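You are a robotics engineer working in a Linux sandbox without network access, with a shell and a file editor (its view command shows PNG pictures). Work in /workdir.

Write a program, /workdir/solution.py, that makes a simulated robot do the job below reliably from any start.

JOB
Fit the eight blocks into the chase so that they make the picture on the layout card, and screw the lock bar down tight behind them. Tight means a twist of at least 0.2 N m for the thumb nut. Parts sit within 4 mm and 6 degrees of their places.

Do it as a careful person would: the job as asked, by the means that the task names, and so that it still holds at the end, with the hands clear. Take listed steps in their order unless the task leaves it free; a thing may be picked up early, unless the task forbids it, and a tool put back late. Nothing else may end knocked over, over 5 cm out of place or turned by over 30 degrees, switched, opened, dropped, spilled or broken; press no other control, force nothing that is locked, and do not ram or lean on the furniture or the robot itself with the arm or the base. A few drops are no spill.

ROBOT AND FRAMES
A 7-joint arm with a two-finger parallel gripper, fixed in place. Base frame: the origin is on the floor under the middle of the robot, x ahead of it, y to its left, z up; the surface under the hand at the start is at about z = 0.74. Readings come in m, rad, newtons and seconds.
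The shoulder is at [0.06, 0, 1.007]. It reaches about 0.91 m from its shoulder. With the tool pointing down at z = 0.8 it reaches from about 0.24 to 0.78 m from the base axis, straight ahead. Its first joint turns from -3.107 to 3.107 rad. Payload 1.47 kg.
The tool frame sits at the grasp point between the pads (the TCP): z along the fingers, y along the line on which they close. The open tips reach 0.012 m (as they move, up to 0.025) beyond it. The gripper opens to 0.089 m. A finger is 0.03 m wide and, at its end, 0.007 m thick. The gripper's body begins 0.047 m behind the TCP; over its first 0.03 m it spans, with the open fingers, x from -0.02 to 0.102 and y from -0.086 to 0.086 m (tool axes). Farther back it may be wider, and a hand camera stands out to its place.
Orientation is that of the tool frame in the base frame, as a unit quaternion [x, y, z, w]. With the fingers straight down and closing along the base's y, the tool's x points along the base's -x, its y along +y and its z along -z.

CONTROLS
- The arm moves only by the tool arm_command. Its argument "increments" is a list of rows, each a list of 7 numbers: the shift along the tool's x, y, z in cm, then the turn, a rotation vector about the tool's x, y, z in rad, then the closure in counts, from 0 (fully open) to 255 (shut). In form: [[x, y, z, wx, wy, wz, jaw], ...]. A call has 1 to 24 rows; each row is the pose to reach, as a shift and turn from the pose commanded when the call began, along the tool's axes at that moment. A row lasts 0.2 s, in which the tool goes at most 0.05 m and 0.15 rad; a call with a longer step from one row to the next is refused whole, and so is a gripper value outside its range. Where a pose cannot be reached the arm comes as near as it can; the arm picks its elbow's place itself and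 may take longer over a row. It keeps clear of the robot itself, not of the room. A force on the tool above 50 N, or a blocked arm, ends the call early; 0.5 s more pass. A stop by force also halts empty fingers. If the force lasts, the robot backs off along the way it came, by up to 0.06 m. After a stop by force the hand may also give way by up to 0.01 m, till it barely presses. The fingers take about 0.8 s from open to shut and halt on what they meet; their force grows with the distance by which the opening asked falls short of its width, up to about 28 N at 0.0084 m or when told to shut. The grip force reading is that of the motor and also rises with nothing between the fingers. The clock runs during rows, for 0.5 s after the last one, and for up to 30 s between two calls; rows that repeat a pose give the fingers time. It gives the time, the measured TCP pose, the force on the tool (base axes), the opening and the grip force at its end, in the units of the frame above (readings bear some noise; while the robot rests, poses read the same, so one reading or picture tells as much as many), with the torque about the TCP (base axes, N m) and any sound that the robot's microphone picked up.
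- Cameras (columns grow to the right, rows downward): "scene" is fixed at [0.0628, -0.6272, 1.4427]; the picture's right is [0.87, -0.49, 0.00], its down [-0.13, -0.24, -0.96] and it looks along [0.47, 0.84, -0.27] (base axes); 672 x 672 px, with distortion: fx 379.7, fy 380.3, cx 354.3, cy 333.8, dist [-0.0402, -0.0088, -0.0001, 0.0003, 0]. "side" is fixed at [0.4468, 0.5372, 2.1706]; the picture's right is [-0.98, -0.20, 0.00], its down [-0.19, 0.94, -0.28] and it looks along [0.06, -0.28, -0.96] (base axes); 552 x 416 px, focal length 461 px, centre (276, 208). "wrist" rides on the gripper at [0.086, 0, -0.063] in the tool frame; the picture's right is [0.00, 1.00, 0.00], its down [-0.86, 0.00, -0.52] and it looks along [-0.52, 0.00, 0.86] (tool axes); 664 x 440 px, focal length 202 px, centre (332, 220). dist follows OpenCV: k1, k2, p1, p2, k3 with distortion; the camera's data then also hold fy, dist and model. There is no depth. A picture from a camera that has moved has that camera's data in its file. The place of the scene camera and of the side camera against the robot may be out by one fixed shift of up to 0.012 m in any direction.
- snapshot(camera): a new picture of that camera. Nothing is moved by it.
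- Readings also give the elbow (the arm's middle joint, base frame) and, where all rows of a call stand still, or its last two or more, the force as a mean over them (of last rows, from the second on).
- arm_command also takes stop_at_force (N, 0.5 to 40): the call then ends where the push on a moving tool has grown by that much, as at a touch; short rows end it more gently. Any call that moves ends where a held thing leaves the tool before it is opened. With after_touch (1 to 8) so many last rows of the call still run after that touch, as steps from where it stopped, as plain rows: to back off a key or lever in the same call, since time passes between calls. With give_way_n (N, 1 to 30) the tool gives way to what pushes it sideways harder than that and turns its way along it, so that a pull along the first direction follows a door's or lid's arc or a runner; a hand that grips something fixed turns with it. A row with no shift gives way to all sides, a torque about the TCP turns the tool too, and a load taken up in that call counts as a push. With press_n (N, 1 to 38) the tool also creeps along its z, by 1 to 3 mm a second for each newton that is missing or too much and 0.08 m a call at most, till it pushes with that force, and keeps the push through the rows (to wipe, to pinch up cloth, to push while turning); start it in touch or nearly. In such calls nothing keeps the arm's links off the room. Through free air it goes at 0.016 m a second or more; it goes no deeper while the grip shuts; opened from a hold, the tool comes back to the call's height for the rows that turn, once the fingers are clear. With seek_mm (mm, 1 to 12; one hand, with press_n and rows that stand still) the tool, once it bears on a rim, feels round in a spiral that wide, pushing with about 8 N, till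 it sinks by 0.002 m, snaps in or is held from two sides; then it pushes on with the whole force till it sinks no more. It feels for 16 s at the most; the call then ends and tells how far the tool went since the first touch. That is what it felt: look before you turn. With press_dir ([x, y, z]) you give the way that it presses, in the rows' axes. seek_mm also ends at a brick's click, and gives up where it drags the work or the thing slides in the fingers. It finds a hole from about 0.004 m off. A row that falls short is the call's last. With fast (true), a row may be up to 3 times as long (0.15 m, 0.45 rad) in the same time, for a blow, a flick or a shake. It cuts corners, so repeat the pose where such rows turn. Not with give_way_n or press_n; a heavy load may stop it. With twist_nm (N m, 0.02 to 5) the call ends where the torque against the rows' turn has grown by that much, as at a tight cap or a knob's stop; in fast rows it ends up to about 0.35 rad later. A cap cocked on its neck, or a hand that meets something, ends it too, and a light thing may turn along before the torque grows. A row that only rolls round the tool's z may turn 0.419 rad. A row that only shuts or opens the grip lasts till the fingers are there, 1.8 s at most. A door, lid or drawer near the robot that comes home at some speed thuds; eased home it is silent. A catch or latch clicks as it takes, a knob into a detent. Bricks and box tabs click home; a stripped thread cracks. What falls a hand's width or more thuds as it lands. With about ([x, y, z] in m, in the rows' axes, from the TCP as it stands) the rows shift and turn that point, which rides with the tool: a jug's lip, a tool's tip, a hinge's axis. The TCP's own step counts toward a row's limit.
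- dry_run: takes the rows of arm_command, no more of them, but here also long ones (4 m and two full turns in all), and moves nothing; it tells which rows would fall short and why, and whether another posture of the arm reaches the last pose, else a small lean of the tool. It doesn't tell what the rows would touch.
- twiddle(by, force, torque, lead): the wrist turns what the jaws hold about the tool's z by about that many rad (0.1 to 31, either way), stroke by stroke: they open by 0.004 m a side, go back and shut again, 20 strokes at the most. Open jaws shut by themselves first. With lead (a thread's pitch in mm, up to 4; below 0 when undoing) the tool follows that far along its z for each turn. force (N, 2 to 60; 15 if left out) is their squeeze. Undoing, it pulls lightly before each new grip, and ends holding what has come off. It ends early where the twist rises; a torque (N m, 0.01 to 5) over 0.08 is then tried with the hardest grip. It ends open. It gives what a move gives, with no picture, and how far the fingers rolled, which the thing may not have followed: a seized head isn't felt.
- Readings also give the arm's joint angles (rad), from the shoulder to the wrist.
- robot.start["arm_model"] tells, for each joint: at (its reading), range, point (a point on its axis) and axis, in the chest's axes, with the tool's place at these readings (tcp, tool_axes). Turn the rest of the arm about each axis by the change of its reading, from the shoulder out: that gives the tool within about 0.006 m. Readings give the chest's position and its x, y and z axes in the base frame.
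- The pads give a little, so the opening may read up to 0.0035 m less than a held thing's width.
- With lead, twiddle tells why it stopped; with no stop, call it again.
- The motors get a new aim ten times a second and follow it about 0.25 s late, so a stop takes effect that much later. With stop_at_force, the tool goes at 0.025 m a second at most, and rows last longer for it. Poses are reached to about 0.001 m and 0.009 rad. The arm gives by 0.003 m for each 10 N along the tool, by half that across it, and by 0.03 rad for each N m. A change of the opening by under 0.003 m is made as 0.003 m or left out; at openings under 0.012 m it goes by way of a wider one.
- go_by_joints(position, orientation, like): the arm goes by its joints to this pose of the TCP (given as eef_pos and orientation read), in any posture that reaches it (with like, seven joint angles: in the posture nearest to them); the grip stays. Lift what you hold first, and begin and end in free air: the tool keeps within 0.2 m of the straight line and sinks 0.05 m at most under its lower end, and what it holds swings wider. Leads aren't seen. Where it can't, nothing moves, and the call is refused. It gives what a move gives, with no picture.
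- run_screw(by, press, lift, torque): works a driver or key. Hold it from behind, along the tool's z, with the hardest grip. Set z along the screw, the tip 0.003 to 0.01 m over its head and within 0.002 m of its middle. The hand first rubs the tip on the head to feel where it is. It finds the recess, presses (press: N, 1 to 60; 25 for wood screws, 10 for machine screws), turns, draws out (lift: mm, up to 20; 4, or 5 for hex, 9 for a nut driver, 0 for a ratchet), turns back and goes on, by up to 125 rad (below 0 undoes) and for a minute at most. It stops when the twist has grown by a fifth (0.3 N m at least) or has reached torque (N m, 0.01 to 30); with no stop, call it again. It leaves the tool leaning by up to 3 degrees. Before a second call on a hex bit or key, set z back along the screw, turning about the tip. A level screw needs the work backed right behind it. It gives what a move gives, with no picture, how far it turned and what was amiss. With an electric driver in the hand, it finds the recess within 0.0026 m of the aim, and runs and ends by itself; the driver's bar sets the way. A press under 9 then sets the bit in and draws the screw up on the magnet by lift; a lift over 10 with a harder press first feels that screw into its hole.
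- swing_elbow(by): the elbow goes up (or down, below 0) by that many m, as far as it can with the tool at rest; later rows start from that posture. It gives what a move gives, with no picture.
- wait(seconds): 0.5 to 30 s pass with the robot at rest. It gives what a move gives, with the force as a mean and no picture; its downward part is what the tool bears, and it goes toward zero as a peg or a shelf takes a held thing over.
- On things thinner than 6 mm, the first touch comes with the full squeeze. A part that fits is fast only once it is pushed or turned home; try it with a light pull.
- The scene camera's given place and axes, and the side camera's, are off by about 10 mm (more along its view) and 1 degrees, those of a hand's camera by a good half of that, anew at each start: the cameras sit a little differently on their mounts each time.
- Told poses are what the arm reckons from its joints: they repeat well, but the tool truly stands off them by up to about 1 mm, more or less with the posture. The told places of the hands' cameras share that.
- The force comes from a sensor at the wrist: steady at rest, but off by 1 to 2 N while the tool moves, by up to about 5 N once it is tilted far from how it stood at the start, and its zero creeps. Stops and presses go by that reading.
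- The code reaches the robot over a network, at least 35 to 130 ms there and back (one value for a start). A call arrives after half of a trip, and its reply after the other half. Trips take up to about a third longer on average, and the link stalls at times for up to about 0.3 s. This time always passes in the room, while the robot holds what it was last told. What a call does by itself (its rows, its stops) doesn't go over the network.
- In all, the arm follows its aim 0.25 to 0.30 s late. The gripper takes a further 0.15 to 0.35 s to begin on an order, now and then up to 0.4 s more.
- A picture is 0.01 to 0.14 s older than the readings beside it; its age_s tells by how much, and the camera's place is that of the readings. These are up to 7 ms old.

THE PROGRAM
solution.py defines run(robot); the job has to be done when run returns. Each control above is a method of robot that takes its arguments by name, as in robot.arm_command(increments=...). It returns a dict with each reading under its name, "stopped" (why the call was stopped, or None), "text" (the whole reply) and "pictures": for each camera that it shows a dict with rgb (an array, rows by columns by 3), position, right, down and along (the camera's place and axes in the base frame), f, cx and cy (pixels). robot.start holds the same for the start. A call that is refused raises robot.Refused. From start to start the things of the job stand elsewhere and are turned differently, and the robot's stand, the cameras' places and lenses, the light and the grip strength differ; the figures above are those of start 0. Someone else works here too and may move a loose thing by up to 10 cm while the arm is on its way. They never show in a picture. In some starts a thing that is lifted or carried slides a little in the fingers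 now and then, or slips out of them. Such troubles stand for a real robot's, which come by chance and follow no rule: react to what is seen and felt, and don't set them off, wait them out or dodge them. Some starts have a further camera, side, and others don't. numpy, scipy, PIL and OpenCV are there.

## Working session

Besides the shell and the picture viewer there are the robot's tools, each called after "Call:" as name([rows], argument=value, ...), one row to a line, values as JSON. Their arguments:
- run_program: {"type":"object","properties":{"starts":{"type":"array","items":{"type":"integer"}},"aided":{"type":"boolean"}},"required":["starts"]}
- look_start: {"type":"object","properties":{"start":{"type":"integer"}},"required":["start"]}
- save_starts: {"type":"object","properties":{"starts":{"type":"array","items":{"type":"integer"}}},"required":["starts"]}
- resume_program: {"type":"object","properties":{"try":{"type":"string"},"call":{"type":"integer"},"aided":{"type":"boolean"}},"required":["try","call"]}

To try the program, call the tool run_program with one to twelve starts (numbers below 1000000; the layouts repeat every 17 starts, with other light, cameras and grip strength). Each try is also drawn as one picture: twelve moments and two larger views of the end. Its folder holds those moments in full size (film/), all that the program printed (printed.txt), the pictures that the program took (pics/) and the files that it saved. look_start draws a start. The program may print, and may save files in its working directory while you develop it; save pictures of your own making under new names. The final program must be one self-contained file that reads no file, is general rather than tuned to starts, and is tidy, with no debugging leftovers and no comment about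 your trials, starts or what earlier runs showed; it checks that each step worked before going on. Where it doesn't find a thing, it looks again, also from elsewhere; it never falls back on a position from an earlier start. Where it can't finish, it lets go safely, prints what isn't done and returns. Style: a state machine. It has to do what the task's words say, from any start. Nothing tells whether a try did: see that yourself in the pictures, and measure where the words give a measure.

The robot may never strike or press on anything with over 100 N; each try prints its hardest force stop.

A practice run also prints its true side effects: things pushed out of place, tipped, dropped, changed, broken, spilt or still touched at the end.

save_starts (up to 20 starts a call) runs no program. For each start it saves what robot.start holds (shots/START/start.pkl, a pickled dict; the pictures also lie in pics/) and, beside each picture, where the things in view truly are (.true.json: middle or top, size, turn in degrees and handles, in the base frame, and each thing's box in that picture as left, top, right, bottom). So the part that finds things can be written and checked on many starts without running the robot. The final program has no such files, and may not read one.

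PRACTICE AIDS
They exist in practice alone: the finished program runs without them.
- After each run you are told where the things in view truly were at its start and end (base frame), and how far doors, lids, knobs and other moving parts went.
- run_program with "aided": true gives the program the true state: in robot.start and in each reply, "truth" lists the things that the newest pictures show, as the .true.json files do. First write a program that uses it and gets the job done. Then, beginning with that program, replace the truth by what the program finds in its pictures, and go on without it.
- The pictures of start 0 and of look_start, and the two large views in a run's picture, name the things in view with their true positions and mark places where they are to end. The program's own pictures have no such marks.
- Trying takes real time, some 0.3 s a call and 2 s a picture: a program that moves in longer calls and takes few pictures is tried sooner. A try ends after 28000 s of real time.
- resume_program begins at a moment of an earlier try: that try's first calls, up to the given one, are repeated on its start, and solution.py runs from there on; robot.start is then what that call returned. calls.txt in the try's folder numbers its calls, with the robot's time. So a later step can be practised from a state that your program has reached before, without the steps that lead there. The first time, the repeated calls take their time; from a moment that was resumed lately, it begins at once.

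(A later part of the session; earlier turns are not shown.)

```bash
cd /workdir && cat src/30_view.py src/40_world.py
```

```text
# --------------------------------------------------------------------------- pictures
# A body is a (pose, boxes) pair.

class Eye:
    """What is learnt about the hand camera: its error on the mount and its colour balance."""

    def __init__(self):
        self.mount = np.eye(4)
        self.gains = np.ones(3, np.float32)

    def balance(self, view):
        colours = view.raw[::4, ::4].reshape(-1, 3)
        teal = colours[colours[:, 1:].min(1) > 1.2 * colours[:, 0] + 5]
        if len(teal) > 1000:
            self.gains = np.float32(PAINTS["table"] / np.median(teal, 0))


class View:
    """A picture of the hand camera, with the tool pose and finger gap it was taken at."""

    def __init__(self, picture, tool, gap, eye):
        axes = np.stack([picture["right"], picture["down"], picture["along"]], 1)
        self.told = rigid(Rotation.from_matrix(axes).as_matrix(), picture["position"])
        self.raw = np.ascontiguousarray(picture["rgb"], np.float32)
        self.focal = picture["f"]
        self.centre = np.array([picture["cx"], picture["cy"]]) - 0.5
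        self.size = np.array(self.raw.shape[1::-1])
        self.tool, self.eye = tool, eye
        self.gripper = (tool, np.vstack([finger_boxes(gap), PALM_BOXES[:1]]))

    @property
    def pose(self):
        return self.told @ self.eye.mount

    def project(self, points, pose=None):
        """Pixels of base-frame points; those behind the camera land far outside."""
        local = carry(inverse(self.pose if pose is None else pose), points)
        depth = local[..., 2:]
        pixels = self.centre + self.focal * local[..., :2] / np.maximum(depth, 0.005)
        return np.where(depth > 0.005, pixels, -4000.0)

    def shows(self, pixels):
        return np.all((pixels > 3) & (pixels < self.size - 4), -1)

    def colours(self, pixels):
        grid = np.float32(pixels)
        return self.eye.gains * cv2.remap(self.raw, grid[..., 0], grid[..., 1], cv2.INTER_LINEAR,
                                          borderMode=cv2.BORDER_REPLICATE)

    def hits(self, points, bodies):
        """The share of the way to each point at which the line of sight first meets a body."""
        first = np.full(len(points), np.inf)
        for pose, boxes in bodies:
            start = carry(inverse(pose), self.pose[:3, 3])
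            pace = 1 / (carry(inverse(pose), points) - start + 1e-12)[:, None]
            low, high = (boxes[..., 0] - start) * pace, (boxes[..., 1] - start) * pace
            enter, leave = np.minimum(low, high).max(-1), np.maximum(low, high).min(-1)
            first = np.minimum(first, np.where((enter < leave) & (leave > 0), enter, np.inf).min(1))
        return first

    def open_pixels(self, bodies):
        """Mask of the pixels that neither the gripper nor one of the bodies fills."""
        mask = np.ones(self.raw.shape[:2], np.uint8)
        for pose, boxes in [self.gripper] + bodies:
            for box in boxes:
                pixels = self.project(carry(pose, box_edges(box, 0.02)))
                pixels = pixels[np.abs(pixels).max(1) < 3000]
                if len(pixels):
                    cv2.fillConvexPoly(mask, cv2.convexHull(np.int32(pixels)), 0)
        return cv2.erode(mask, np.ones((5, 5), np.uint8), borderValue=0)


# --------------------------------------------------------------------------- fitting edges

@dataclass
class Trace:
    """Where the marks of a thing were found in one view."""
    view: View
    points: np.ndarray
    pixels: np.ndarray
    normals: np.ndarray
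    rim: np.ndarray
    sought: np.ndarray

    def misses(self, pose, camera=None):
        seen = self.view.project(carry(pose, self.points), camera)
        return np.sum((seen - self.pixels) * self.normals, 1)

    def agreement(self, pose):
        """The share of the marks that lie on their edges; inner marks and rim count alike."""
        distance = np.linalg.norm(carry(pose, self.points) - self.view.pose[:3, 3], axis=1)
        good = np.abs(self.misses(pose)) < 0.55 + 0.4 * MM * self.view.focal / distance
        shares = [np.sum(good & (self.rim == rim)) / np.sum(self.sought == rim)
                  for rim in (False, True) if np.sum(self.sought == rim) >= 8]
        return np.mean(shares) if shares else 0.0


def visible_marks(view, pose, marks, own, covers, backs):
    """The marks that a view shows, with their pixels and their outward normals in the picture."""
    camera = view.pose
    marks = marks.copy()
    sight = carry(inverse(pose), camera[:3, 3]) - np.nan_to_num(marks["point"])
    facing = np.sum(sight * marks["outward"], 1) > 0
    marks["point"][facing, 2] = marks["foot"][facing]
    marks = marks[np.isfinite(marks["point"][:, 2])]
    points = carry(pose, marks["point"])
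    pixels = view.project(points)
    along, outward = (view.project(carry(pose, marks["point"] + 1e-4 * marks[way])) - pixels
                      for way in ("along", "outward"))
    normals = along[:, ::-1] * [-1, 1] / (np.linalg.norm(along, axis=1, keepdims=True) + 1e-12)
    normals *= np.sign(np.sum(normals * outward, 1, keepdims=True))
    depth = (points - camera[:3, 3]) @ camera[:3, 2:3]
    aside = 2.5 * depth / view.focal * (normals @ camera[:3, :2].T)
    front = [view.gripper] + covers + backs
    itself = [(pose, own)] if len(own) else []
    keep = (view.shows(pixels) & (view.hits(points - aside, front) > 0.99)
            & (view.hits(points + aside, front) > 0.99)
            & np.where(marks["rim"], np.isinf(view.hits(points + aside, itself + backs)),
                       view.hits(points, itself) > 0.97))
    return marks[keep], pixels[keep], normals[keep]


def trace_marks(view, pose, marks, reach, own=(), covers=(), backs=()):
    """Look across each mark for its edge, up to so many pixels away.

    Bodies in covers may hide marks; those in backs also spoil a rim that is seen against them.
    """
    marks, pixels, normals = visible_marks(view, pose, marks, own, list(covers), list(backs))
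    if not len(marks):
        return Trace(view, marks["point"], pixels, normals, marks["rim"], marks["rim"])
    offsets = np.arange(-reach - 2, reach + 2.01, 0.25)
    across = pixels[:, None] + offsets[None, :, None] * normals[:, None]
    along = normals[:, None, ::-1] * [-1, 1]
    profile = sum(view.colours(across + side * along) for side in (-0.8, 0, 0.8)) / 3
    contrast = profile[:, :4].mean(1) - profile[:, -4:].mean(1)
    contrast /= np.linalg.norm(contrast, axis=1, keepdims=True) + 5
    channel = np.where(marks["channel"].any(1, keepdims=True), marks["channel"], contrast)
    drop = -4 * gaussian_filter1d(np.einsum("nkc,nc->nk", profile, channel), 2.6, order=1)
    best = 8 + np.argmax((drop * np.exp(-0.5 * (offsets / reach) ** 2))[:, 8:-8], 1)
    rows = np.arange(len(best))
    for _ in range(4):
        best += (drop[rows, best + 1] > drop[rows, best]).astype(int)
        best -= (drop[rows, best - 1] > drop[rows, best]).astype(int)
    before, peak, after = drop[rows, best - 1], drop[rows, best], drop[rows, best + 1]
    vertex = np.clip(0.5 * (before - after) / np.minimum(before - 2 * peak + after, -1e-6), -1, 1)
    found = pixels + (offsets[best] + 0.25 * vertex)[:, None] * normals
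    clear = peak > 3.0
    return Trace(view, marks["point"][clear], found[clear], normals[clear], marks["rim"][clear],
                 marks["rim"])


def robust_fit(misses, start, spread, scale):
    """Minimise edge misses in pixels; spread is how far each unknown is expected from 0."""
    x, spread = np.array(start, float), np.asarray(spread, float)
    for _ in range(8):
        miss = misses(x)
        slopes = np.stack([(misses(x + 1e-5 * unit) - miss) / 1e-5 for unit in np.eye(len(x))], 1)
        weight = 1 / (1 + (miss / scale) ** 2) ** 1.5
        step = np.linalg.solve(slopes.T @ (slopes * weight[:, None]) + np.diag(spread ** -2),
                               slopes.T @ (miss * weight) + x / spread ** 2)
        x -= step
        if np.abs(step).max() < 2e-5:
            break
    return x


@dataclass
class Fit:
    pose: np.ndarray
    agreement: float
    trace: Trace


def fit_marks(view, posed, spread, marks, reaches, **bodies):
    """Fit the pose posed(x) of a thing to a view."""
    x = np.zeros(len(spread))
    for reach in reaches:
        trace = trace_marks(view, posed(x), marks, reach, **bodies)
        if len(trace.points) < 10:
            return Fit(posed(x), 0.0, trace)
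        x = robust_fit(lambda y: trace.misses(posed(y)), x, spread, 0.5 * reach)
    return Fit(posed(x), trace.agreement(posed(x)), trace)


def fit_level(view, pose, marks, reaches, spread=0.01, **bodies):
    """Fit a thing that stays level and, but for the arm's own error, at its height."""
    return fit_marks(view, lambda x: pose @ shift(*x), (spread, spread, 0.4 * MM, 20 * spread),
                     marks, reaches, **bodies)


def calibrate(traces, chase, eye, height_spread):
    """Solve for the camera's error on its mount and the chase's pose from several views."""
    def posed(x):
        return chase @ shift(*x[6:10])

    def misses(x):
        mount = nudge(x[:6])
        return np.concatenate([trace.misses(shift(*slack) @ posed(x), trace.view.told @ mount)
                               for trace, slack in zip(traces, x[10:].reshape(-1, 3))])

    spread = [0.01] * 6 + [0.02, 0.02, height_spread, 0.1] + [0.0001] * 3 * len(traces)
    x = np.r_[six_of(eye.mount), np.zeros(len(spread) - 6)]
    for scale in (8, 2, 0.6):
        x = robust_fit(misses, x, spread, scale)
    eye.mount = nudge(x[:6])
    return posed(x), np.median(np.abs(misses(x)))


# --------------------------------------------------------------------------- finding things

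def paint_shares(colours):
    """For each colour, how likely it is each of the paints."""
    def features(rgb):
        total = rgb.sum(-1, keepdims=True) + 30
        return np.concatenate([(rgb + 10) / total / 0.024, np.log(total) / 0.3], -1)

    known = features(np.float32(list(PAINTS.values())))
    odds = features(colours) @ known.T - 0.5 * np.sum(known ** 2, 1)
    odds = np.exp(odds - odds.max(-1, keepdims=True))
    return odds / odds.sum(-1, keepdims=True)


class Plan:
    """A level plane seen from straight above, pieced together from views, as shares of paints."""
    STEP = 2 * MM

    def __init__(self, views, middle, half, z, bodies=()):
        count = int(half / self.STEP)
        self.origin, self.z = np.asarray(middle) - count * self.STEP, z
        x, y = np.meshgrid(*[np.arange(2 * count + 1) * self.STEP] * 2, indexing="ij")
        self.points = np.stack([x + self.origin[0], y + self.origin[1], 0 * x + z], -1)
        colours, best = np.zeros(self.points.shape, np.float32), np.zeros(x.shape)
        for view in views:
            pixels = np.float32(view.project(self.points))
            sight = view.pose[:3, 3] - self.points
            sharpness = sight[..., 2] / np.linalg.norm(sight, axis=-1) ** 3
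            sharpness *= cv2.remap(view.open_pixels(list(bodies)), pixels[..., 0], pixels[..., 1],
                                   cv2.INTER_NEAREST)
            better = sharpness > best
            colours[better], best[better] = view.colours(pixels)[better], sharpness[better]
        self.seen = best > 0
        self.shares = paint_shares(colours) * self.seen[..., None]
        self.table = self.table_top()
        self.shares *= cv2.dilate(self.table, np.ones((9, 9), np.uint8))[..., None]

    def layer(self, paints):
        return self.shares[..., [list(PAINTS).index(paint) for paint in paints]].sum(-1)

    def table_top(self):
        """Mask of the table top, with the things that stand on it."""
        bare = cv2.erode(np.uint8(self.layer(["table"]) > 0.6), np.ones((5, 5), np.uint8))
        mask = np.zeros_like(bare)
        if bare.any():
            cv2.fillConvexPoly(mask, cv2.convexHull(cv2.findNonZero(bare)), 1)
        return mask

    def blank(self, pose, boxes):
        """Take a known thing out, so that no other is found in its place."""
        near = np.linalg.norm(self.points[..., :2] - pose[:2, 3], axis=-1) < 0.09
        near[near] = footprint_distance(carry(inverse(pose), self.points[near]), boxes) < MM
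        self.shares[near] = 0

    def scores(self, layers, pattern, cells, yaw):
        total, (width, height) = 0, self.seen.shape
        for layer, (weight, points, _) in zip(layers, pattern):
            offsets = np.rint(points @ shift(yaw=yaw)[:2, :2].T / self.STEP).astype(int)
            index = (cells @ [height, 1])[:, None] + offsets @ [height, 1]
            total = total + weight * layer.take(index, mode="clip").mean(1)
        return total / sum(entry[0] for entry in pattern)

    def matches(self, pattern, count, stride=2, turns=36):
        """The best (score, level pose) pairs for a pattern."""
        layers = [self.layer(paints) for _, _, paints in pattern]
        main = layers[int(np.argmax([weight * ("table" not in paints)
                                     for weight, _, paints in pattern]))]
        size = int(np.linalg.norm(pattern[0][1], axis=1).min() / self.STEP) * 2 + 15
        likely = cv2.blur(main, (size, size)) > 0.06
        cells = np.argwhere(likely[::stride, ::stride]) * stride
        if not len(cells):
            return []
        yaws = np.arange(turns) * 2 * np.pi / turns
        scores = np.array([self.scores(layers, pattern, cells, yaw) for yaw in yaws])
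        found = []
        for _ in range(count):
            turn, cell = np.unravel_index(np.argmax(scores), scores.shape)
            scores[np.ix_(np.abs(wrap(yaws - yaws[turn])) < 0.6,
                          np.abs(cells - cells[cell]).max(1) < 4 * stride)] = 0
            near = cells[cell] + lattice((-stride, stride), (-stride, stride), 1).astype(int)
            tried = yaws[turn] + np.linspace(-1, 1, 7) * 2 * np.pi / turns
            close = np.array([self.scores(layers, pattern, near, yaw) for yaw in tried])
            turn, cell = np.unravel_index(np.argmax(close), close.shape)
            found.append((close.max(), shift(*self.origin + near[cell] * self.STEP, self.z,
                                             tried[turn])))
        return sorted(found, key=lambda match: -match[0])


# --------------------------------------------------------------------------- what is where

CARD_MARGIN = 5 * MM
AMPLE = 0.02
HEIGHT_WORTH = np.array([1, 1, 1.5])


class World:
    """Where the chase, the card and the parts are, as far as the pictures have told."""

    def __init__(self):
        self.eye = Eye()
        self.parts = make_parts()
        self.bar = next(part for part in self.parts if part.kind == "bar")
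        self.table = TABLE
        self.chase = None
        self.card = None
        self.table_plan = None

    def card_body(self):
        return self.card @ CARD_FACE, CARD_BOXES

    def part_bodies(self, *left_out):
        return [(part.pose, part.boxes) for part in self.parts
                if part.pose is not None and part not in left_out]

    def loose(self):
        return [part for part in self.parts if not part.fitted]

    def movable(self):
        """The parts that may be taken up: once the lock bar is in, what is fitted stays."""
        return self.loose() if self.bar.fitted else self.parts

    def offset_of(self, part):
        """The shift and the turn by which a part lies off its place."""
        return six_of(inverse(self.chase @ part.home) @ part.pose)

    def lag_of(self, part):
        """How far the hindmost corner of a part still has to go toward the closed end."""
        return (carry(nudge(self.offset_of(part)), part.corners) - part.corners)[:, 1].max()

    def in_place(self, part):
        offset = np.abs(self.offset_of(part))
        turn = tilt_of(part.pose) / 2 if part.kind == "nut" else offset[3:].max()
        return offset[:3].max() < 2.8 * MM and turn < 0.06

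    def on_stud(self, part):
        x, y, z = np.abs(self.offset_of(part)[:3])
        return part.kind == "nut" and max(x, y, z / 2) < 4 * MM and tilt_of(part.pose) < 0.2

    def in_chase(self, part):
        points = carry(inverse(self.chase) @ part.pose, part.boxes.mean(2))
        return footprint_distance(points, PLATE_BOXES).min() < 0

    def best_view(self, views, pose):
        """The view that shows a spot best."""
        spot = carry(pose, np.c_[disc(np.zeros(2), 0.03, 8), np.full(8, 0.02)])

        def worth(view):
            shown = view.shows(view.project(spot)) & (view.hits(spot, [view.gripper]) > 1)
            sight = view.pose[:3, 3] - pose[:3, 3]
            return shown.mean() ** 4 * sight[2] / np.linalg.norm(sight) ** 3

        return max(views, key=worth)

    # The chase and the card

    def trace_chase(self, view, reaches=(8, 4, 2, 1.5)):
        return fit_marks(view, lambda x: self.chase @ nudge(x), [0.01] * 5 + [0.1], CHASE_MARKS,
                         reaches, backs=self.part_bodies())

    def find_chase(self, views, middle):
        matches = Plan(views, middle, 0.6, self.table + 0.015).matches(CHASE_PATTERN, 2, 4, 60)
        if matches and matches[0][0] > 0.78:
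            self.chase = at_height(matches[0][1], self.table + PLATE)
            if not self.calibrate(views, 0.0002):
                self.chase = None

    def calibrate(self, views, height_spread):
        """Learn the camera's error and the chase's pose together. Tells whether they agree."""
        fits = [self.trace_chase(view) for view in views]
        traces = [fit.trace for fit in fits if fit.agreement > 0.5 and len(fit.trace.points) > 90]
        if not traces:
            return False
        self.chase, miss = calibrate(traces, self.chase, self.eye, height_spread)
        self.table = self.chase[2, 3] - PLATE
        return miss < 0.45

    def find_card(self, views):
        plan = Plan(views, self.chase[:2, 3], 0.65, self.table)
        for score, pose in plan.matches(CARD_PATTERN, 1, 4, 120):
            fits = [self.trace_card(view, pose, (8, 4, 2)) for view in views]
            fit = max(fits, key=lambda one: one.agreement * len(one.trace.points))
            if score > 0.85 and fit.agreement > 0.5:
                self.card, self.table_plan = fit.pose @ inverse(CARD_FACE), plan

    @staticmethod
    def trace_card(view, pose, reaches):
        return fit_marks(view, lambda x: pose @ shift(x[0], x[1], 0, x[2]) @ CARD_FACE,
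                         (0.02, 0.02, 0.1), CARD_MARKS, reaches)

    # The parts

    def surroundings(self, part):
        fixed, others = [(self.chase, CHASE_BOXES), self.card_body()], self.part_bodies(part)
        if part.kind == "nut":
            return dict(own=part.boxes, covers=fixed + others)
        return dict(own=part.boxes, covers=fixed, backs=others)

    def ground_at(self, part, pose):
        """The height at which a part stands level at some place."""
        x, y = carry(inverse(self.chase), pose[:3, 3])[:2]
        on_bar = self.bar.fitted and part.kind == "nut" and y > 5 * CELL
        return self.table + (PLATE + on_bar * BAR_TOP) * (abs(x) < INNER and 0 < y < 0.17)

    def trace_part(self, view, part, pose, slack):
        """Fit a level part that lies within so many metres of a pose."""
        reach = np.clip(slack * view.focal / np.linalg.norm((view.pose - pose)[:3, 3]), 2, 9)
        pose = at_height(pose, self.ground_at(part, pose))
        return fit_level(view, pose, part.marks, (reach, (reach + 1) / 2, 1.5, 1.5),
                         **self.surroundings(part))

    def search(self, parts, views, middle, half, least_worth):
        """Look for level parts in a square of the table. Gives those that were found."""
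        if not parts:
            return []
        plan = Plan(views, middle, half, self.table + BLOCK_TOP, [self.card_body()])
        for pose, boxes in self.part_bodies(*parts):
            plan.blank(pose, boxes)
        found = []
        for part in sorted(parts, key=lambda one: (one.kind == "nut", -len(one.marks))):
            fits = []
            for score, top in plan.matches(part.pattern, 4, turns=1 if part.kind == "nut" else 36):
                if score > 0.5:
                    view = self.best_view(views, top)
                    owner = self.owner(part, [one for one in parts if one not in found], top)
                    fit = self.trace_part(view, owner, self.lowered(view, part, top), 4 * MM)
                    fits.append((score + fit.agreement, owner, fit.pose, top))
            worth, owner, pose, top = max(fits, key=lambda entry: entry[0], default=[0] * 4)
            if worth > least_worth and (owner.pose is None or apart(owner.pose, pose) < 0.13):
                owner.found_at(pose)
                plan.blank(top, part.boxes)
                found.append(owner)
        return found

    @staticmethod
    def owner(part, sought, pose):
        """Which part a find is: as the nuts look alike, the one that was nearest, or is lost."""
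        if part.kind != "nut":
            return part
        return min((one for one in sought if one.kind == "nut"),
                   key=lambda nut: 0.02 if nut.pose is None else apart(nut.pose, pose))

    def lowered(self, view, part, top):
        """The pose of a part whose face was seen along the line of sight to a level pose."""
        ground, camera = self.ground_at(part, top), view.pose[:3, 3]
        share = (ground + part.face - camera[2]) / (top[2, 3] - camera[2])
        return shift(*(camera + share * (top[:3, 3] - camera))[:2], ground, yaw_of(top))

    def in_sight(self, view, part):
        """Whether a view shows enough of a part's place to tell if the part is there."""
        face = np.vstack([points for _, points, _ in part.pattern[:-1]])
        face = carry(part.pose, np.c_[face, np.full(len(face), part.face)])
        covers = [view.gripper] + self.part_bodies(part)
        shown = view.shows(view.project(face)) & (view.hits(face, covers) > 0.98)
        sight = view.pose[:3, 3] - face.mean(0)
        distance = np.linalg.norm(sight)
        return shown.mean() > 0.6 and distance < 0.26 and sight[2] > 0.45 * distance

    def observe(self, view, left_out=None, forget=True):
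        """Bring the places of the parts near the hand up to date. Gives those that were seen."""
        seen = []
        parts = [part for part in self.parts if part is not left_out and not part.tumbled]
        for part in parts:
            if part.pose is not None and self.in_sight(view, part):
                fits = [self.trace_part(view, part, part.pose, slack * MM) for slack in (1.5, 4)]
                fit = max(fits, key=lambda one: one.agreement)
                if fit.agreement > 0.72:
                    part.pose = fit.pose
                    seen.append(part)
                elif forget and not part.fitted:
                    part.lose()
        unseen = [part for part in parts if part not in seen and not part.fitted]
        return seen + self.search(unseen, [view], view.tool[:2, 3], 0.16, 1.5)

    def adopt(self, part, pose, views):
        """Take over a pose that may be any way up; its edges tell whether the part is level."""
        part.found_at(pose)
        if tilt_of(pose) < 0.07 and abs(pose[2, 3] - self.ground_at(part, pose)) < 2.5 * MM:
            level = shift(*pose[:3, 3], yaw_of(pose))
            fit = self.trace_part(self.best_view(views, pose), part, level, 2 * MM)
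            if fit.agreement > 0.72:
                part.pose = fit.pose
                return
        part.tumbled = not (self.in_place(part) or self.on_stud(part))

    # Room for the hand

    def room(self, tool, gap, left_out=(), cargo=None):
        """How far the hand, and the points of a cargo in its frame, stay from everything."""
        points = hand_points(round(gap / MM))
        points = carry(tool, points if cargo is None else np.vstack([points, cargo]))
        least = min(AMPLE, HEIGHT_WORTH[2] * (points[:, 2].min() - self.table))
        if least < 0:
            return least
        card, boxes = self.card_body()
        least = min(least, box_distance(carry(inverse(card), points), boxes).min() - CARD_MARGIN)
        for pose, boxes in [(self.chase, CHASE_BOXES)] + self.part_bodies(*left_out):
            if apart(pose, tool) < 0.18 + np.abs(boxes).max():
                local = carry(inverse(pose), points)
                near = (local > boxes[..., 0].min(0) - AMPLE) & (local < boxes[..., 1].max(0) + AMPLE)
                least = box_distance(local[near.all(1)] * HEIGHT_WORTH,
                                     boxes * HEIGHT_WORTH[:, None]).min(initial=least)
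        return least

    def heights(self, spots):
        """The height of what is known to lie at some spots of the table."""
        points = np.c_[spots.reshape(-1, 2), np.full(spots[..., 0].size, self.table)]
        heights = points[:, 2].copy()
        for pose, boxes in [(self.chase, CHASE_BOXES)] + self.part_bodies():
            x, y, _ = carry(inverse(pose), points).T
            for (left, right), (front, back), (_, top) in boxes + [MM, -MM]:
                inside = (left < x) & (x < right) & (front < y) & (y < back) & (tilt_of(pose) < 0.1)
                heights[inside] = np.maximum(heights[inside], pose[2, 3] + top + MM)
        return heights.reshape(spots.shape[:-1])

    def on_table(self, spots):
        plan = self.table_plan
        cells = np.clip((spots - plan.origin) / plan.STEP, 0, len(plan.table) - 1).astype(int)
        return plan.table[cells[..., 0], cells[..., 1]]
```

```bash
cd /workdir && cat src/50_arm.py src/60_plan.py; cat dev/debug.py dev/mk.sh dev/brief.sh dev/ed.py
```

```text
# --------------------------------------------------------------------------- the arm

class Chain:
    """The arm's kinematics, for postures that keep the elbow over the line to the hand."""

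    def __init__(self, start):
        model = start["arm_model"]
        chest = rigid(np.array(start["chest axes"]).T, start["chest position"])
        self.at = np.array(model["at"])
        self.range = np.array(model["range"])
        self.points = carry(chest, model["point"])
        self.axes = np.array(model["axis"]) @ chest[:3, :3].T
        self.axes /= np.linalg.norm(self.axes, axis=1, keepdims=True)
        axes = Rotation.from_matrix(np.array(model["tool_axes"]).T).as_matrix()
        self.tool = chest @ rigid(axes, model["tcp"])
        self.shoulder = self.points[1]

    def polar(self, pose):
        """A tool pose as distance, bearing, height, twist of the wrist and two angles of lean."""
        x, y = pose[:2, 3] - self.shoulder[:2]
        upright = shift(yaw=-np.arctan2(y, x)) @ pose @ DOWN
        lean = np.cross([0, 0, 1], upright[:3, 2]) / np.sinc(tilt_of(upright) / np.pi)
        twist = yaw_of(nudge([0, 0, 0, *-lean]) @ upright)
        return np.array([np.hypot(x, y), np.arctan2(y, x), pose[2, 3], twist, *lean[:2]])

    def posed(self, polar):
        distance, bearing, height, twist, *lean = polar
        return (shift(*self.shoulder[:2], 0, bearing) @ nudge([distance, 0, height, *lean, 0])
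                @ shift(yaw=twist) @ DOWN)

    def sweep(self, start, goal):
        """Poses, a row apart, on the way round the shoulder between two polar poses."""
        way = np.abs(goal - start)
        length = np.linalg.norm([way[0], way[1] * max(start[0], goal[0]), way[2]])
        turn = abs((goal - start)[[1, 3]].sum()) + np.linalg.norm(way[4:]) + 0.5 * way[1]
        count = int(max(length / 0.03, turn / 0.12)) + 1
        return [self.posed(start + (goal - start) * (row + 1) / count) for row in range(count)]

    def forward(self, joints):
        """The tool pose and the point and axis of each joint."""
        turns = Rotation.from_rotvec(self.axes * (joints - self.at)[:, None]).as_matrix()
        link, points, axes = np.eye(4), [], []
        for turn, point, axis in zip(turns, self.points, self.axes):
            points.append(link[:3, :3] @ point + link[:3, 3])
            axes.append(link[:3, :3] @ axis)
            link = link @ rigid(turn, point - turn @ point)
        return link @ self.tool, np.array(points), np.array(axes)

    def solve(self, pose):
        """Joint angles that reach a pose with ease and keep the wrist off the table, or None."""
        _, bearing, _, twist, _, _ = self.polar(pose)
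        joints = np.array([bearing, 0.3, 0, 1.9, 0, 0.95, -twist])
        for _ in range(25):
            tool, points, axes = self.forward(joints)
            turn = cv2.Rodrigues(pose[:3, :3] @ tool[:3, :3].T)[0].ravel()
            error = np.r_[pose[:3, 3] - tool[:3, 3], 0.3 * turn]
            if np.abs(error).max() < 1e-4:
                joints[6] = wrap(joints[6])
                room = np.minimum(joints - self.range[:, 0], self.range[:, 1] - joints)
                easy = room.min() > 0.1 and room[6] > 0.3 and joints[3] > 0.72
                return joints if easy and points[3:, 2].min() > TABLE + 0.115 else None
            slopes = np.vstack([np.cross(axes, tool[:3, 3] - points).T, 0.3 * axes.T])
            slopes[:, 2] = 0
            step = slopes.T @ np.linalg.solve(slopes @ slopes.T + 1e-5 * np.eye(6), error)
            joints = joints + step * min(1, 0.4 / np.abs(step).max())
        return None


JAW_GAPS = np.array([0, 7.9, 16.1, 22.8, 32.9, 43.9, 54.0, 67.9, 78.0, 88.8]) * MM
JAW_COUNTS = np.array([255, 230, 210, 190, 160, 130, 100, 60, 30, 0])


class Arm:
    """Moves in base-frame poses, on top of the robot's relative rows."""

    def __init__(self, robot):
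        self.robot = robot
        self.chain = Chain(robot.start)
        self.note(robot.start)
        self.aim, self.idle = self.tool, self.force
        self.camera = carry(inverse(self.tool), robot.start["pictures"]["wrist"]["position"])
        self.jaw = int(np.interp(self.gap, JAW_GAPS, JAW_COUNTS))

    def note(self, reply):
        self.reply = reply
        self.tool = rigid(Rotation.from_quat(reply["orientation"]).as_matrix(), reply["eef_pos"])
        self.gap = reply["finger_gap"]
        self.joints = np.array(reply["joint angles"])
        self.force = np.array(reply["force"])

    def follow(self, poses, **options):
        """Go through poses, a row each. Tells whether the last one was reached."""
        for first in range(0, len(poses), 24):
            batch = np.array([self.aim] + list(poses[first:first + 24]))
            rows = [np.r_[six_of(inverse(self.aim) @ pose) * [100, 100, 100, 1, 1, 1]].tolist()
                    + [self.jaw] for pose in batch[1:]]
            self.note(self.robot.arm_command(increments=rows, **options))
            if self.reply["stopped"]:
                self.aim = self.tool
                return False
            free = np.abs(self.force * [1, 1, 0.6]).max() < 1.5
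            self.aim = between(batch[-1], self.tool, 0.2 * free)
        return True

    def line(self, goal, step=0.02, **options):
        way = six_of(inverse(self.aim) @ goal)
        count = int(max(np.linalg.norm(way[:3]) / step, np.linalg.norm(way[3:]) / 0.12)) + 1
        return self.follow([between(self.aim, goal, (row + 1) / count) for row in range(count)],
                           **options)

    def feel(self, goal, force=3.0, step=2 * MM):
        """Move slowly toward a goal. Tells whether something was met on the way."""
        return not self.line(goal, step, stop_at_force=force)

    def relax(self):
        """Give way till no level push is left: parts that are let go under load spring apart."""
        for _ in range(6):
            push = (self.force - self.idle)[:2]
            if np.linalg.norm(push) < 0.8:
                return
            self.follow([shift(*np.clip(0.5 * push, -2, 2) * MM) @ self.aim])

    def settle(self, goal, tolerance=0.45 * MM):
        """Go to a goal in free air and trim away what the motors' steps leave over."""
        self.line(goal, 0.01)
        self.idle = self.force
        for _ in range(5):
            miss = six_of(inverse(self.tool) @ goal)
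            if np.abs(miss * [1, 1, 0.6, 0.06, 0.06, 0.08]).max() < tolerance:
                return
            aim = self.aim @ nudge(0.7 * miss)
            self.follow([aim])
            self.aim = aim

    def roll(self, angle, step, **options):
        """Turn about the tool's z. Tells whether the turn went all the way."""
        count = int(abs(angle) / step) + 1
        return self.follow([self.aim @ shift(yaw=angle * (row + 1) / count)
                            for row in range(count)], **options)

    def open_to(self, gap):
        self.jaw = int(round(np.interp(gap, JAW_GAPS, JAW_COUNTS)))
        self.work_fingers()

    def work_fingers(self):
        self.note(self.robot.arm_command(increments=[[0, 0, 0, 0, 0, 0, self.jaw]]))

    def raise_elbow(self):
        """Undo the elbow's drift to one side: the arm's small errors depend on its posture."""
        if abs(self.joints[2]) > 0.7:
            self.note(self.robot.swing_elbow(by=0.3))

    def jump(self, goal):
        """Go by the joints to a goal in free air, ending with the elbow up."""
        joints = self.chain.solve(goal)
        self.note(self.robot.go_by_joints(
            position=goal[:3, 3].tolist(), like=joints.tolist(),
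            orientation=Rotation.from_matrix(goal[:3, :3]).as_quat().tolist()))
        self.aim = self.tool if self.reply["stopped"] else goal
        return not self.reply["stopped"]

    def snapshot(self, eye):
        """A view of the hand camera, taken once the arm is at rest."""
        for _ in range(3):
            view = View(self.robot.snapshot(camera="wrist")["pictures"]["wrist"],
                        self.tool, self.gap, eye)
            if np.linalg.norm(view.told[:3, 3] - carry(self.tool, self.camera)) < 0.4 * MM:
                break
            self.note(self.robot.wait(seconds=0.5))
        return view


# --------------------------------------------------------------------------- planning

CARRY_HEIGHT = 45 * MM
FINGER_ROOM = 2 * MM
RELEASE = 5.5 * MM
SET_BACK = 17.5 * MM
SLIGHT_LEANS = (0.0, -0.15)
LEANS = (0.0, -0.2, 0.2, -0.35, 0.35, -0.5, 0.5)
MOST_LEAN = np.radians(54)


def rest_poses(part, grip):
    """The most upright pose in which a held part can be put on a floor, and the pose it falls to.

    The small nut may be laid on its side from just above the floor, where the fingers' corners
    keep it from touching.
    """
    closing = grip.tool[:3, 1]
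    up = np.eye(3)[0 if abs(closing[2]) > 0.7 else 2]
    ahead = np.cross(up, closing) / np.linalg.norm(np.cross(up, closing))

    def standing(degrees):
        turn = nudge([0, 0, 0, 0, np.radians(degrees), 0]) @ flat
        return raised(turn, -part.lowest(turn))

    flat = rigid([ahead, np.cross(up, ahead), up], 0)
    slight = (0, 15, -15) if part.kind == "nut" else (0, 15, -15, 30, -30)
    for degrees in slight + (90, -90, 75, -75, 105, -105, 180):
        pose = standing(degrees)
        if tilt_of(pose @ grip.tool @ DOWN) < MOST_LEAN:
            hand = carry(pose @ grip.tool, hand_points(round(grip.width / MM)))[:, 2].min()
            if hand > (-9 * MM if part.kind == "nut" and tilt_of(pose) > 1 else FINGER_ROOM):
                return (pose if hand > FINGER_ROOM else raised(pose, 6.5 * MM - hand),
                        standing(90 * round(degrees / 90)))
    return None


@lru_cache(maxsize=None)
def rescues(part):
    """All grips on a part, each with the least tilt that the part can be given with it."""
    rests = [(grip, rest_poses(part, grip)) for grip in grips_all_round(part)]
    return [(grip, tilt_of(poses[0])) for grip, poses in rests if poses]


def righting_grips(part, most_tilt=4.0):
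    """Grips on a tumbled part; the nearer to upright they can bring it, the better."""
    return [replace(grip, cost=grip.cost + 0.2 * tilt ** 2) for grip, tilt in rescues(part)
            if tilt < most_tilt]


class Planner:
    """Chooses grips, spots and ways that the arm reaches and that touch nothing."""

    def __init__(self, world, chain):
        self.world, self.chain = world, chain
        self.chance = np.random.default_rng(0)

    def lifted(self, part, pose):
        return raised(pose, max(35 * MM, self.world.table + CARRY_HEIGHT - part.lowest(pose)))

    def hover(self, part, pose, grip):
        """The tool pose from which the fingers come down on a part."""
        tool = pose @ grip.tool
        way = tool[:3, 2] if part.tumbled else np.array([0, 0, 1])
        return shift(*way / way[2] * (self.lifted(part, pose) - pose)[2, 3]) @ tool

    def reaches(self, tool):
        """Whether the arm gets to a pose without winding up or flipping its wrist."""
        joints = self.chain.solve(tool) if abs(self.chain.polar(tool)[3]) < 2.7 else None
        return joints is not None and joints[5] > 0.15

    def workable(self, part, pose, grip, opening, left_out=()):
        """Whether the hand can come down on a part at a pose and work its fingers there."""
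        tool, hover = pose @ grip.tool, self.hover(part, pose, grip)
        steps = [(tool, opening), (tool, (opening + grip.width) / 2), (tool, grip.width),
                 (between(tool, hover, 0.4), opening), (hover, opening)]
        return (all(self.world.room(*step, [part, *left_out]) > FINGER_ROOM for step in steps)
                and self.reaches(tool) and self.reaches(hover))

    def goal(self, part, grip):
        return self.world.chase @ shift(y=grip.set_back) @ part.home

    def fitting_grips(self, part):
        """The grips with which a part can be put in its place."""
        if part.kind == "nut":
            return grips_of(part, (0.0,))
        grips = list(grips_of(part, SLIGHT_LEANS))
        if part.kind == "block":
            grips += [replace(grip, set_back=SET_BACK, cost=grip.cost + 0.02) for grip in grips]
        grips = [grip for grip in grips
                 if self.workable(part, self.goal(part, grip), grip, grip.width + MM)]
        return [grip for grip in grips
                if self.workable(part, self.goal(part, grip), grip, grip.width + RELEASE)] or grips

    def pick(self, part, pose, grips, left_out=()):
        """The best of some grips that can be taken on a part at a pose, with its opening.

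        After several tries on a part, chance has a growing say, so that another grip is tried.
        """
        def effort(grip):
            _, _, _, twist, roll, pitch = self.chain.polar(pose @ grip.tool)
            return (grip.cost + 2 * MM * abs(twist) ** 1.5 + 0.15 * np.hypot(roll, pitch)
                    + 3 * MM * max(0, part.tries - 4) * self.chance.random())

        grips = sorted((grip for grip in grips if tilt_of(pose @ grip.tool @ DOWN) < MOST_LEAN),
                       key=effort)
        for spare in (14 * MM, 8 * MM):
            for grip in grips:
                opening = min(grip.width + spare, FULL_GAP)
                if self.workable(part, pose, grip, opening, left_out):
                    return replace(grip, opening=opening)
        return None

    def clearing(self, part):
        """The part, or else a neighbour that keeps the fingers from it, with a grip to move it."""
        def grip_on(one, left_out=()):
            grips = righting_grips(one) if one.tumbled else grips_of(one, LEANS)
            return self.pick(one, one.pose, grips, left_out)

        near = [other for other in self.world.movable() if other.pose is not None
                and other is not part and apart(other.pose, part.pose) < 0.11]
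        near.sort(key=lambda other: (other.fitted, apart(other.pose, part.pose)))
        in_the_way = (other for other in near if grip_on(part, [other]))
        for one in itertools.chain([part], in_the_way, near):
            grip = grip_on(one)
            if grip is not None:
                return one, grip
        raise Trouble(f"the fingers cannot get at the {part.name}")

    def free_spots(self, part, near):
        """Spots of the open table that have room for a part, the nearest first."""
        world, size = self.world, np.abs(part.boxes[:, :2]).max()
        spots = world.chase[:2, 3] + lattice((-0.5, 0.5), (-0.5, 0.5), 0.02)
        spots = np.c_[spots, np.full(len(spots), world.table)]
        distance = np.linalg.norm((spots - self.chain.shoulder)[:, :2], axis=1)
        free = (0.33 < distance) & (distance < 0.62)
        free &= world.on_table(spots[:, None, :2] + disc(np.zeros(2), size + 0.04)).all(1)
        card, boxes = world.card_body()
        free &= box_distance(carry(inverse(card), spots), boxes).min(1) > size + 0.05
        for pose, boxes in world.part_bodies(part) + [(world.chase, PLATE_BOXES)]:
            free &= footprint_distance(carry(inverse(pose), spots), boxes) > size + 0.035
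        return sorted(spots[free], key=lambda spot: np.linalg.norm(spot - near[:3, 3]))

    def parking(self, part, grip, near):
        """A pose in which a held part can be put down, and then be taken up in a better grip."""
        poses = rest_poses(part, grip)
        if not poses:
            raise Trouble(f"the {part.name} cannot be put down as it is held")
        tilt = tilt_of(poses[1])
        next_grips = (righting_grips(part, tilt - 0.6) if tilt > 1
                      else self.fitting_grips(part) or grips_of(part, LEANS))
        twists = sorted(np.linspace(-2.4, 2.4, 9), key=abs)
        for spot in self.free_spots(part, near)[::3]:
            bearing = self.chain.polar(shift(*spot) @ DOWN)[1]
            for twist in twists:
                pose, fallen = shift(*spot, bearing + twist) @ poses
                if (self.workable(part, pose, grip, grip.width + RELEASE)
                        and self.pick(part, fallen, next_grips)):
                    return pose
        raise Trouble(f"no free spot for the {part.name}")

    def route(self, start, goal, gap, held=None, cargo=None):
        """Poses from a start to a goal; to get by things they pass higher or nearer the robot."""
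        def room(pose):
            return self.world.room(pose, gap, [held], cargo)

        need = min(0.012, room(start) - 2 * MM, room(goal) - 2 * MM)
        first, last = self.chain.polar(start), self.chain.polar(goal)
        ways = [[first, last]]
        for lift, distance in itertools.product((0, 0.025, 0.06), (1, 0.55, 0.48, 0.41, 0.34)):
            height = max(first[2], last[2]) + lift
            inner = [np.r_[min(distance, end[0]), end[1], height, end[3:]] for end in (first, last)]
            ways.append([first, *inner, last])
        for way in ways:
            poses = [pose for leg in zip(way, way[1:]) for pose in self.chain.sweep(*leg)]
            if all(room(pose) > need for pose in poses):
                return poses
        raise Trouble("no clear way for the hand")

    def lookouts(self, spot):
        """Tool poses, in the order of the wrist's twist, from which a spot is seen closely."""
        distance, bearing = self.chain.polar(shift(*spot) @ DOWN)[:2]
        for nearer in np.arange(0, 0.25, 0.03):
            tools = [self.chain.posed([max(distance - nearer, 0.26), bearing,
                                       self.world.table + 0.105, twist, 0, 0])
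                     for twist in np.linspace(-2.1, 2.1, 15)]
            tools = [tool for tool in tools
                     if self.world.room(tool, FULL_GAP) > 0.015 and self.reaches(tool)]
            if len(tools) > 4:
                return tools
        raise Trouble("no room for a close look")

    def entry(self, part, set_back):
        """The offset from its place at which a block passes its neighbours with most room."""
        world = self.world
        offsets = lattice((-3 * MM, 3 * MM), (set_back, set_back + 5 * MM), 0.25 * MM)
        own = np.unique(body_points(part.boxes)[:, :2], axis=0) + part.home[:2, 3]
        room = np.full(len(offsets), 2.5 * MM)
        for other in world.parts:
            if other.fitted:
                local = inverse(other.pose) @ world.chase
                points = (offsets[:, None] + own).reshape(-1, 2) @ local[:2, :2].T + local[:2, 3]
                room = np.minimum(room, footprint_distance(points, other.boxes)
                                  .reshape(len(offsets), -1).min(1))
        wanted = np.array([0, max(set_back, 2.5 * MM)])
        return offsets[np.argmax(room - 0.1 * np.abs(offsets - wanted).sum(1))]

    def twister(self, nut, yaw):
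        """The tool pose that has the finger tips round the head of a nut on its stud."""
        return self.world.chase @ nut.home @ tips_at([0, 0, 16 * MM], yaw, NUT_WIDTH)

    def stroke(self, nut):
        """The widest run of hand yaws over which a nut on its stud can be turned."""
        def clear(yaw):
            tool = self.twister(nut, yaw)
            return (self.world.room(tool, NUT_WIDTH + RELEASE, [nut]) > FINGER_ROOM
                    and self.reaches(tool))

        runs = []
        for side in (0, 180):
            yaws = np.radians(side + np.arange(-45, 46, 5))
            runs += [list(run) for free, run in itertools.groupby(yaws, clear) if free]
        widest = max(runs, key=len, default=[])
        if len(widest) < 5:
            raise Trouble(f"no room to turn the {nut.name}")
        return widest[0], widest[-1]

    def pusher(self, part):
        """For a block that lags behind its place: the tool pose that has shut fingers behind it."""
        world = self.world
        x, y, z, _, _, turn = np.abs(world.offset_of(part))
        if not (part.kind == "block" and max(x, z) < 4 * MM and y < 0.025 and turn < 0.15
                and part.pushes < 4 and world.lag_of(part) > (0.8 + 0.2 * part.pushes) * MM):
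            return None
        back = part.boxes[:, 1, 1].max()
        row = part.boxes[part.boxes[:, 1, 1] > back - MM][:, 0]
        places = np.arange(row.min() + 4 * MM, row.max() - 4 * MM, 2 * MM)
        places = sorted(places, key=lambda x: abs(x - part.boxes[:, 0].mean()))
        for place, lean, yaw in itertools.product(places, (0, 0.12, 0.24), (0, np.pi)):
            x, y, _ = carry(inverse(world.chase) @ part.pose, [place, back + 16 * MM, 0])
            tool = (world.chase @ nudge([x, y + 17 * MM * lean, 5 * MM, lean, 0, 0])
                    @ tips_at([0, 0, 0], yaw, 0.0))
            if world.room(tool, 0.0, [part]) > FINGER_ROOM and self.reaches(tool):
                return tool
        return None


# ---- development only
import pickle as _pk, time as _tm, traceback as _tb
np.set_printoptions(suppress=True, linewidth=200, precision=1)
_LOG = []; _S = dict(job=None, truth=None, calls=0, state='')
def _mm(pose): return np.round(six_of(pose) * [1e3, 1e3, 1e3, 57.3, 57.3, 57.3], 1)
_out = open('dbg.txt', 'w') if __name__ != 'solution' else None; _print = print
def print(*a):
    _print(*a, file=_out, flush=True)
    if str(a[0]).startswith(('CRASH', 'Done', 'Not done', 'cpu')): _print(*a)
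class _Spy:
    def __init__(s, r): s._r = r
    def __getattr__(s, n):
        a = getattr(s._r, n)
        if n in ('start', 'Refused'): return a
        def f(*x, **k):
            o = a(*x, **k); _S['calls'] += 1
            if n == 'snapshot': _S['truth'] = o.get('truth'); _S['pic'] = dict(o['pictures']['wrist']); _S['pic']['rgb'] = cv2.imencode('.jpg', np.uint8(_S['pic']['rgb']), [cv2.IMWRITE_JPEG_QUALITY, 98, cv2.IMWRITE_JPEG_SAMPLING_FACTOR, cv2.IMWRITE_JPEG_SAMPLING_FACTOR_444])[1].ravel()
            j = _S['job']
            if n not in ('snapshot',) and (o.get('stopped') or any(q in k for q in ('stop_at_force', 'press_n', 'twist_nm', 'torque'))):
                where = ''
                if j.world.chase is not None and j.part is not None:
                    T = rigid(Rotation.from_quat(o['orientation']).as_matrix(), o['eef_pos'])
                    where = _mm(inverse(j.world.chase @ j.part.home) @ T @ (j.hold if j.hold is not None else DOWN))
                    F = np.array(o['force']) @ j.world.chase[:3, :3]
                    st = (o.get('stopped') or '')
                    print(f"    #{_S['calls']} {n[:4]} {where} F{F} gap {o['finger_gap']*1e3:.1f}", 'TWIST%s' % k['twist_nm'] if 'torque grew' in st else 'TOUCH' if 'changed by as much' in st else st[:150])
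            return o
        return f
_look = Job.look
def look(s):
    v = _look(s); w = s.world
    _LOG.append(dict(tag=_S['state'], pic=_S['pic'], p=v.tool[:3, 3], R=v.tool[:3, :3], gap=s.arm.gap, q=s.arm.joints, truth=_S['truth'], call=_S['calls'],
                     mount=w.eye.mount, gains=w.eye.gains, chase=w.chase, card=w.card, table=w.table, hold=s.hold, part=s.part and s.part.name, width=s.grip and s.grip.width,
                     poses=[(p.pose, p.fitted) for p in w.parts], tumbled=[p.tumbled for p in w.parts]))
    return v
Job.look = look
_see = Job.see_hold
def see_hold(s, view):
    h = s.hold; ok = _see(s, view); print('    hold', ok, 'change', _mm(inverse(h) @ s.hold)); return ok
Job.see_hold = see_hold
_solve = Tumble.solve
def solve(s):
    r = _solve(s); t = [(np.round(np.array(t['centre'])*1e3), t.get('tilt', 0)) for t in (_S['truth'] or []) if t['name'] in s.part.name and np.linalg.norm(t['centre'][:2] - r[2][:2, 3]) < .15]
    print('    tumble', s.part.name, 'share %.2f' % r[1], 'tilt %.0f' % np.degrees(tilt_of(r[2])), carry(r[2], (s.part.corners.max(0) + s.part.corners.min(0)) / 2) * 1e3, 'true', *[x for y in t for x in y], 'chase', carry(inverse(s.world.chase), r[2][:3, 3]) * 1e3)
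    _LOG[-1].setdefault('finds', []).append((s.part.name, r)); return r
Tumble.solve = solve
def _wrap(name):
    f = getattr(Job, name)
    def g(s):
        _S['state'] = name
        if name not in ('choose',): print(f"[{s.arm.reply['clock']:.0f}s #{_S['calls']} v{len(_LOG)}] {name} {s.part.name if s.part else ''}", (f'w{s.grip.width*1e3:.0f} back{s.grip.set_back*1e3:.0f} aside{int(s.aside)} tumbled{int(s.part.tumbled)} {s.grip.tool[:3,3]*1e3} y{s.grip.tool[:3,1]} lean {s.grip.lean*57.3:.0f} tilt {tilt_of(s.arm.tool@DOWN)*57.3:.0f}' if name == 'grasp' else ''), (f'q {np.round(s.arm.joints,1)}' if name in('grasp','seat_block') else ''))
        r = f(s)
        if name == 'calibrate': print('    mount', _mm(s.world.eye.mount), 'table %.4f' % s.world.table, 'card', _mm(inverse(s.world.chase) @ s.world.card), 'missing', [p.name for p in s.world.parts if p.pose is None])
        if name == 'inspect' and s.part.pose is not None: print('    offset', _mm(inverse(s.world.chase @ s.part.home) @ s.part.pose))
        return r
    setattr(Job, name, g)
for _n in 'locate calibrate survey choose approach grasp bring seat_block seat_bar start_nut screw_nut inspect push_home set_aside recover finish review hunt reach_nut'.split():
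    if hasattr(Job, _n): _wrap(_n)
def run(robot):
    job = Job(_Spy(robot)); _S['job'] = job; t0 = _tm.process_time()
    try: job.run()
    except Exception: print('CRASH', _tb.format_exc())
    finally:
        w = job.world
        print('cpu', round(_tm.process_time() - t0), 'views', len(_LOG))
        if w.chase is not None: print('CHASE', *np.round([*w.chase[:3, 3], yaw_of(w.chase)], 5).tolist())
        _pk.dump(_LOG, open('log.pkl', 'wb'))
cd /workdir; cat src/*.py dev/debug.py $1 > solution.py; python3 -c "import solution"
# brief.sh RUN : troubles, finds and rescue grasps
grep -v "^    #\|approach\|hold True\|\] bring\|\] recover\|inspect\|offset\|seat_b\|set_aside\|\] hunt\|\] review\|locate\|calibrate\|mount\|start_nut\|screw_nut\|CHASE\|^cpu" runs/$1/dbg.txt | grep -v "aside0" | awk '/DROP/{print; getline; next} {print}' | sed 's/ block//g; s/ thumb nut//; s/ q \[.*//; s/  */ /g; s/back0 aside1 //; s/ chase \[/ @[/; s/\.[0-9]\([] ]\)/\1/g; s/\. / /g' | cut -c1-${2:-130}
def sub(p,a,b,cnt=1):
    s=open(p).read(); assert a in s,(p,a); open(p,'w').write(s.replace(a,b,cnt))
def cut(p,a,b,new=''):
    s=open(p).read(); i=s.index(a); j=s.index(b,i) if b else len(s); open(p,'w').write(s[:i]+new+s[j:])
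import glob
H,T,V,W,A,P,J=[glob.glob('/workdir/src/%d_*.py'%n)[0] for n in (10,20,30,40,50,60,70)];D='/workdir/dev/debug.py'
```

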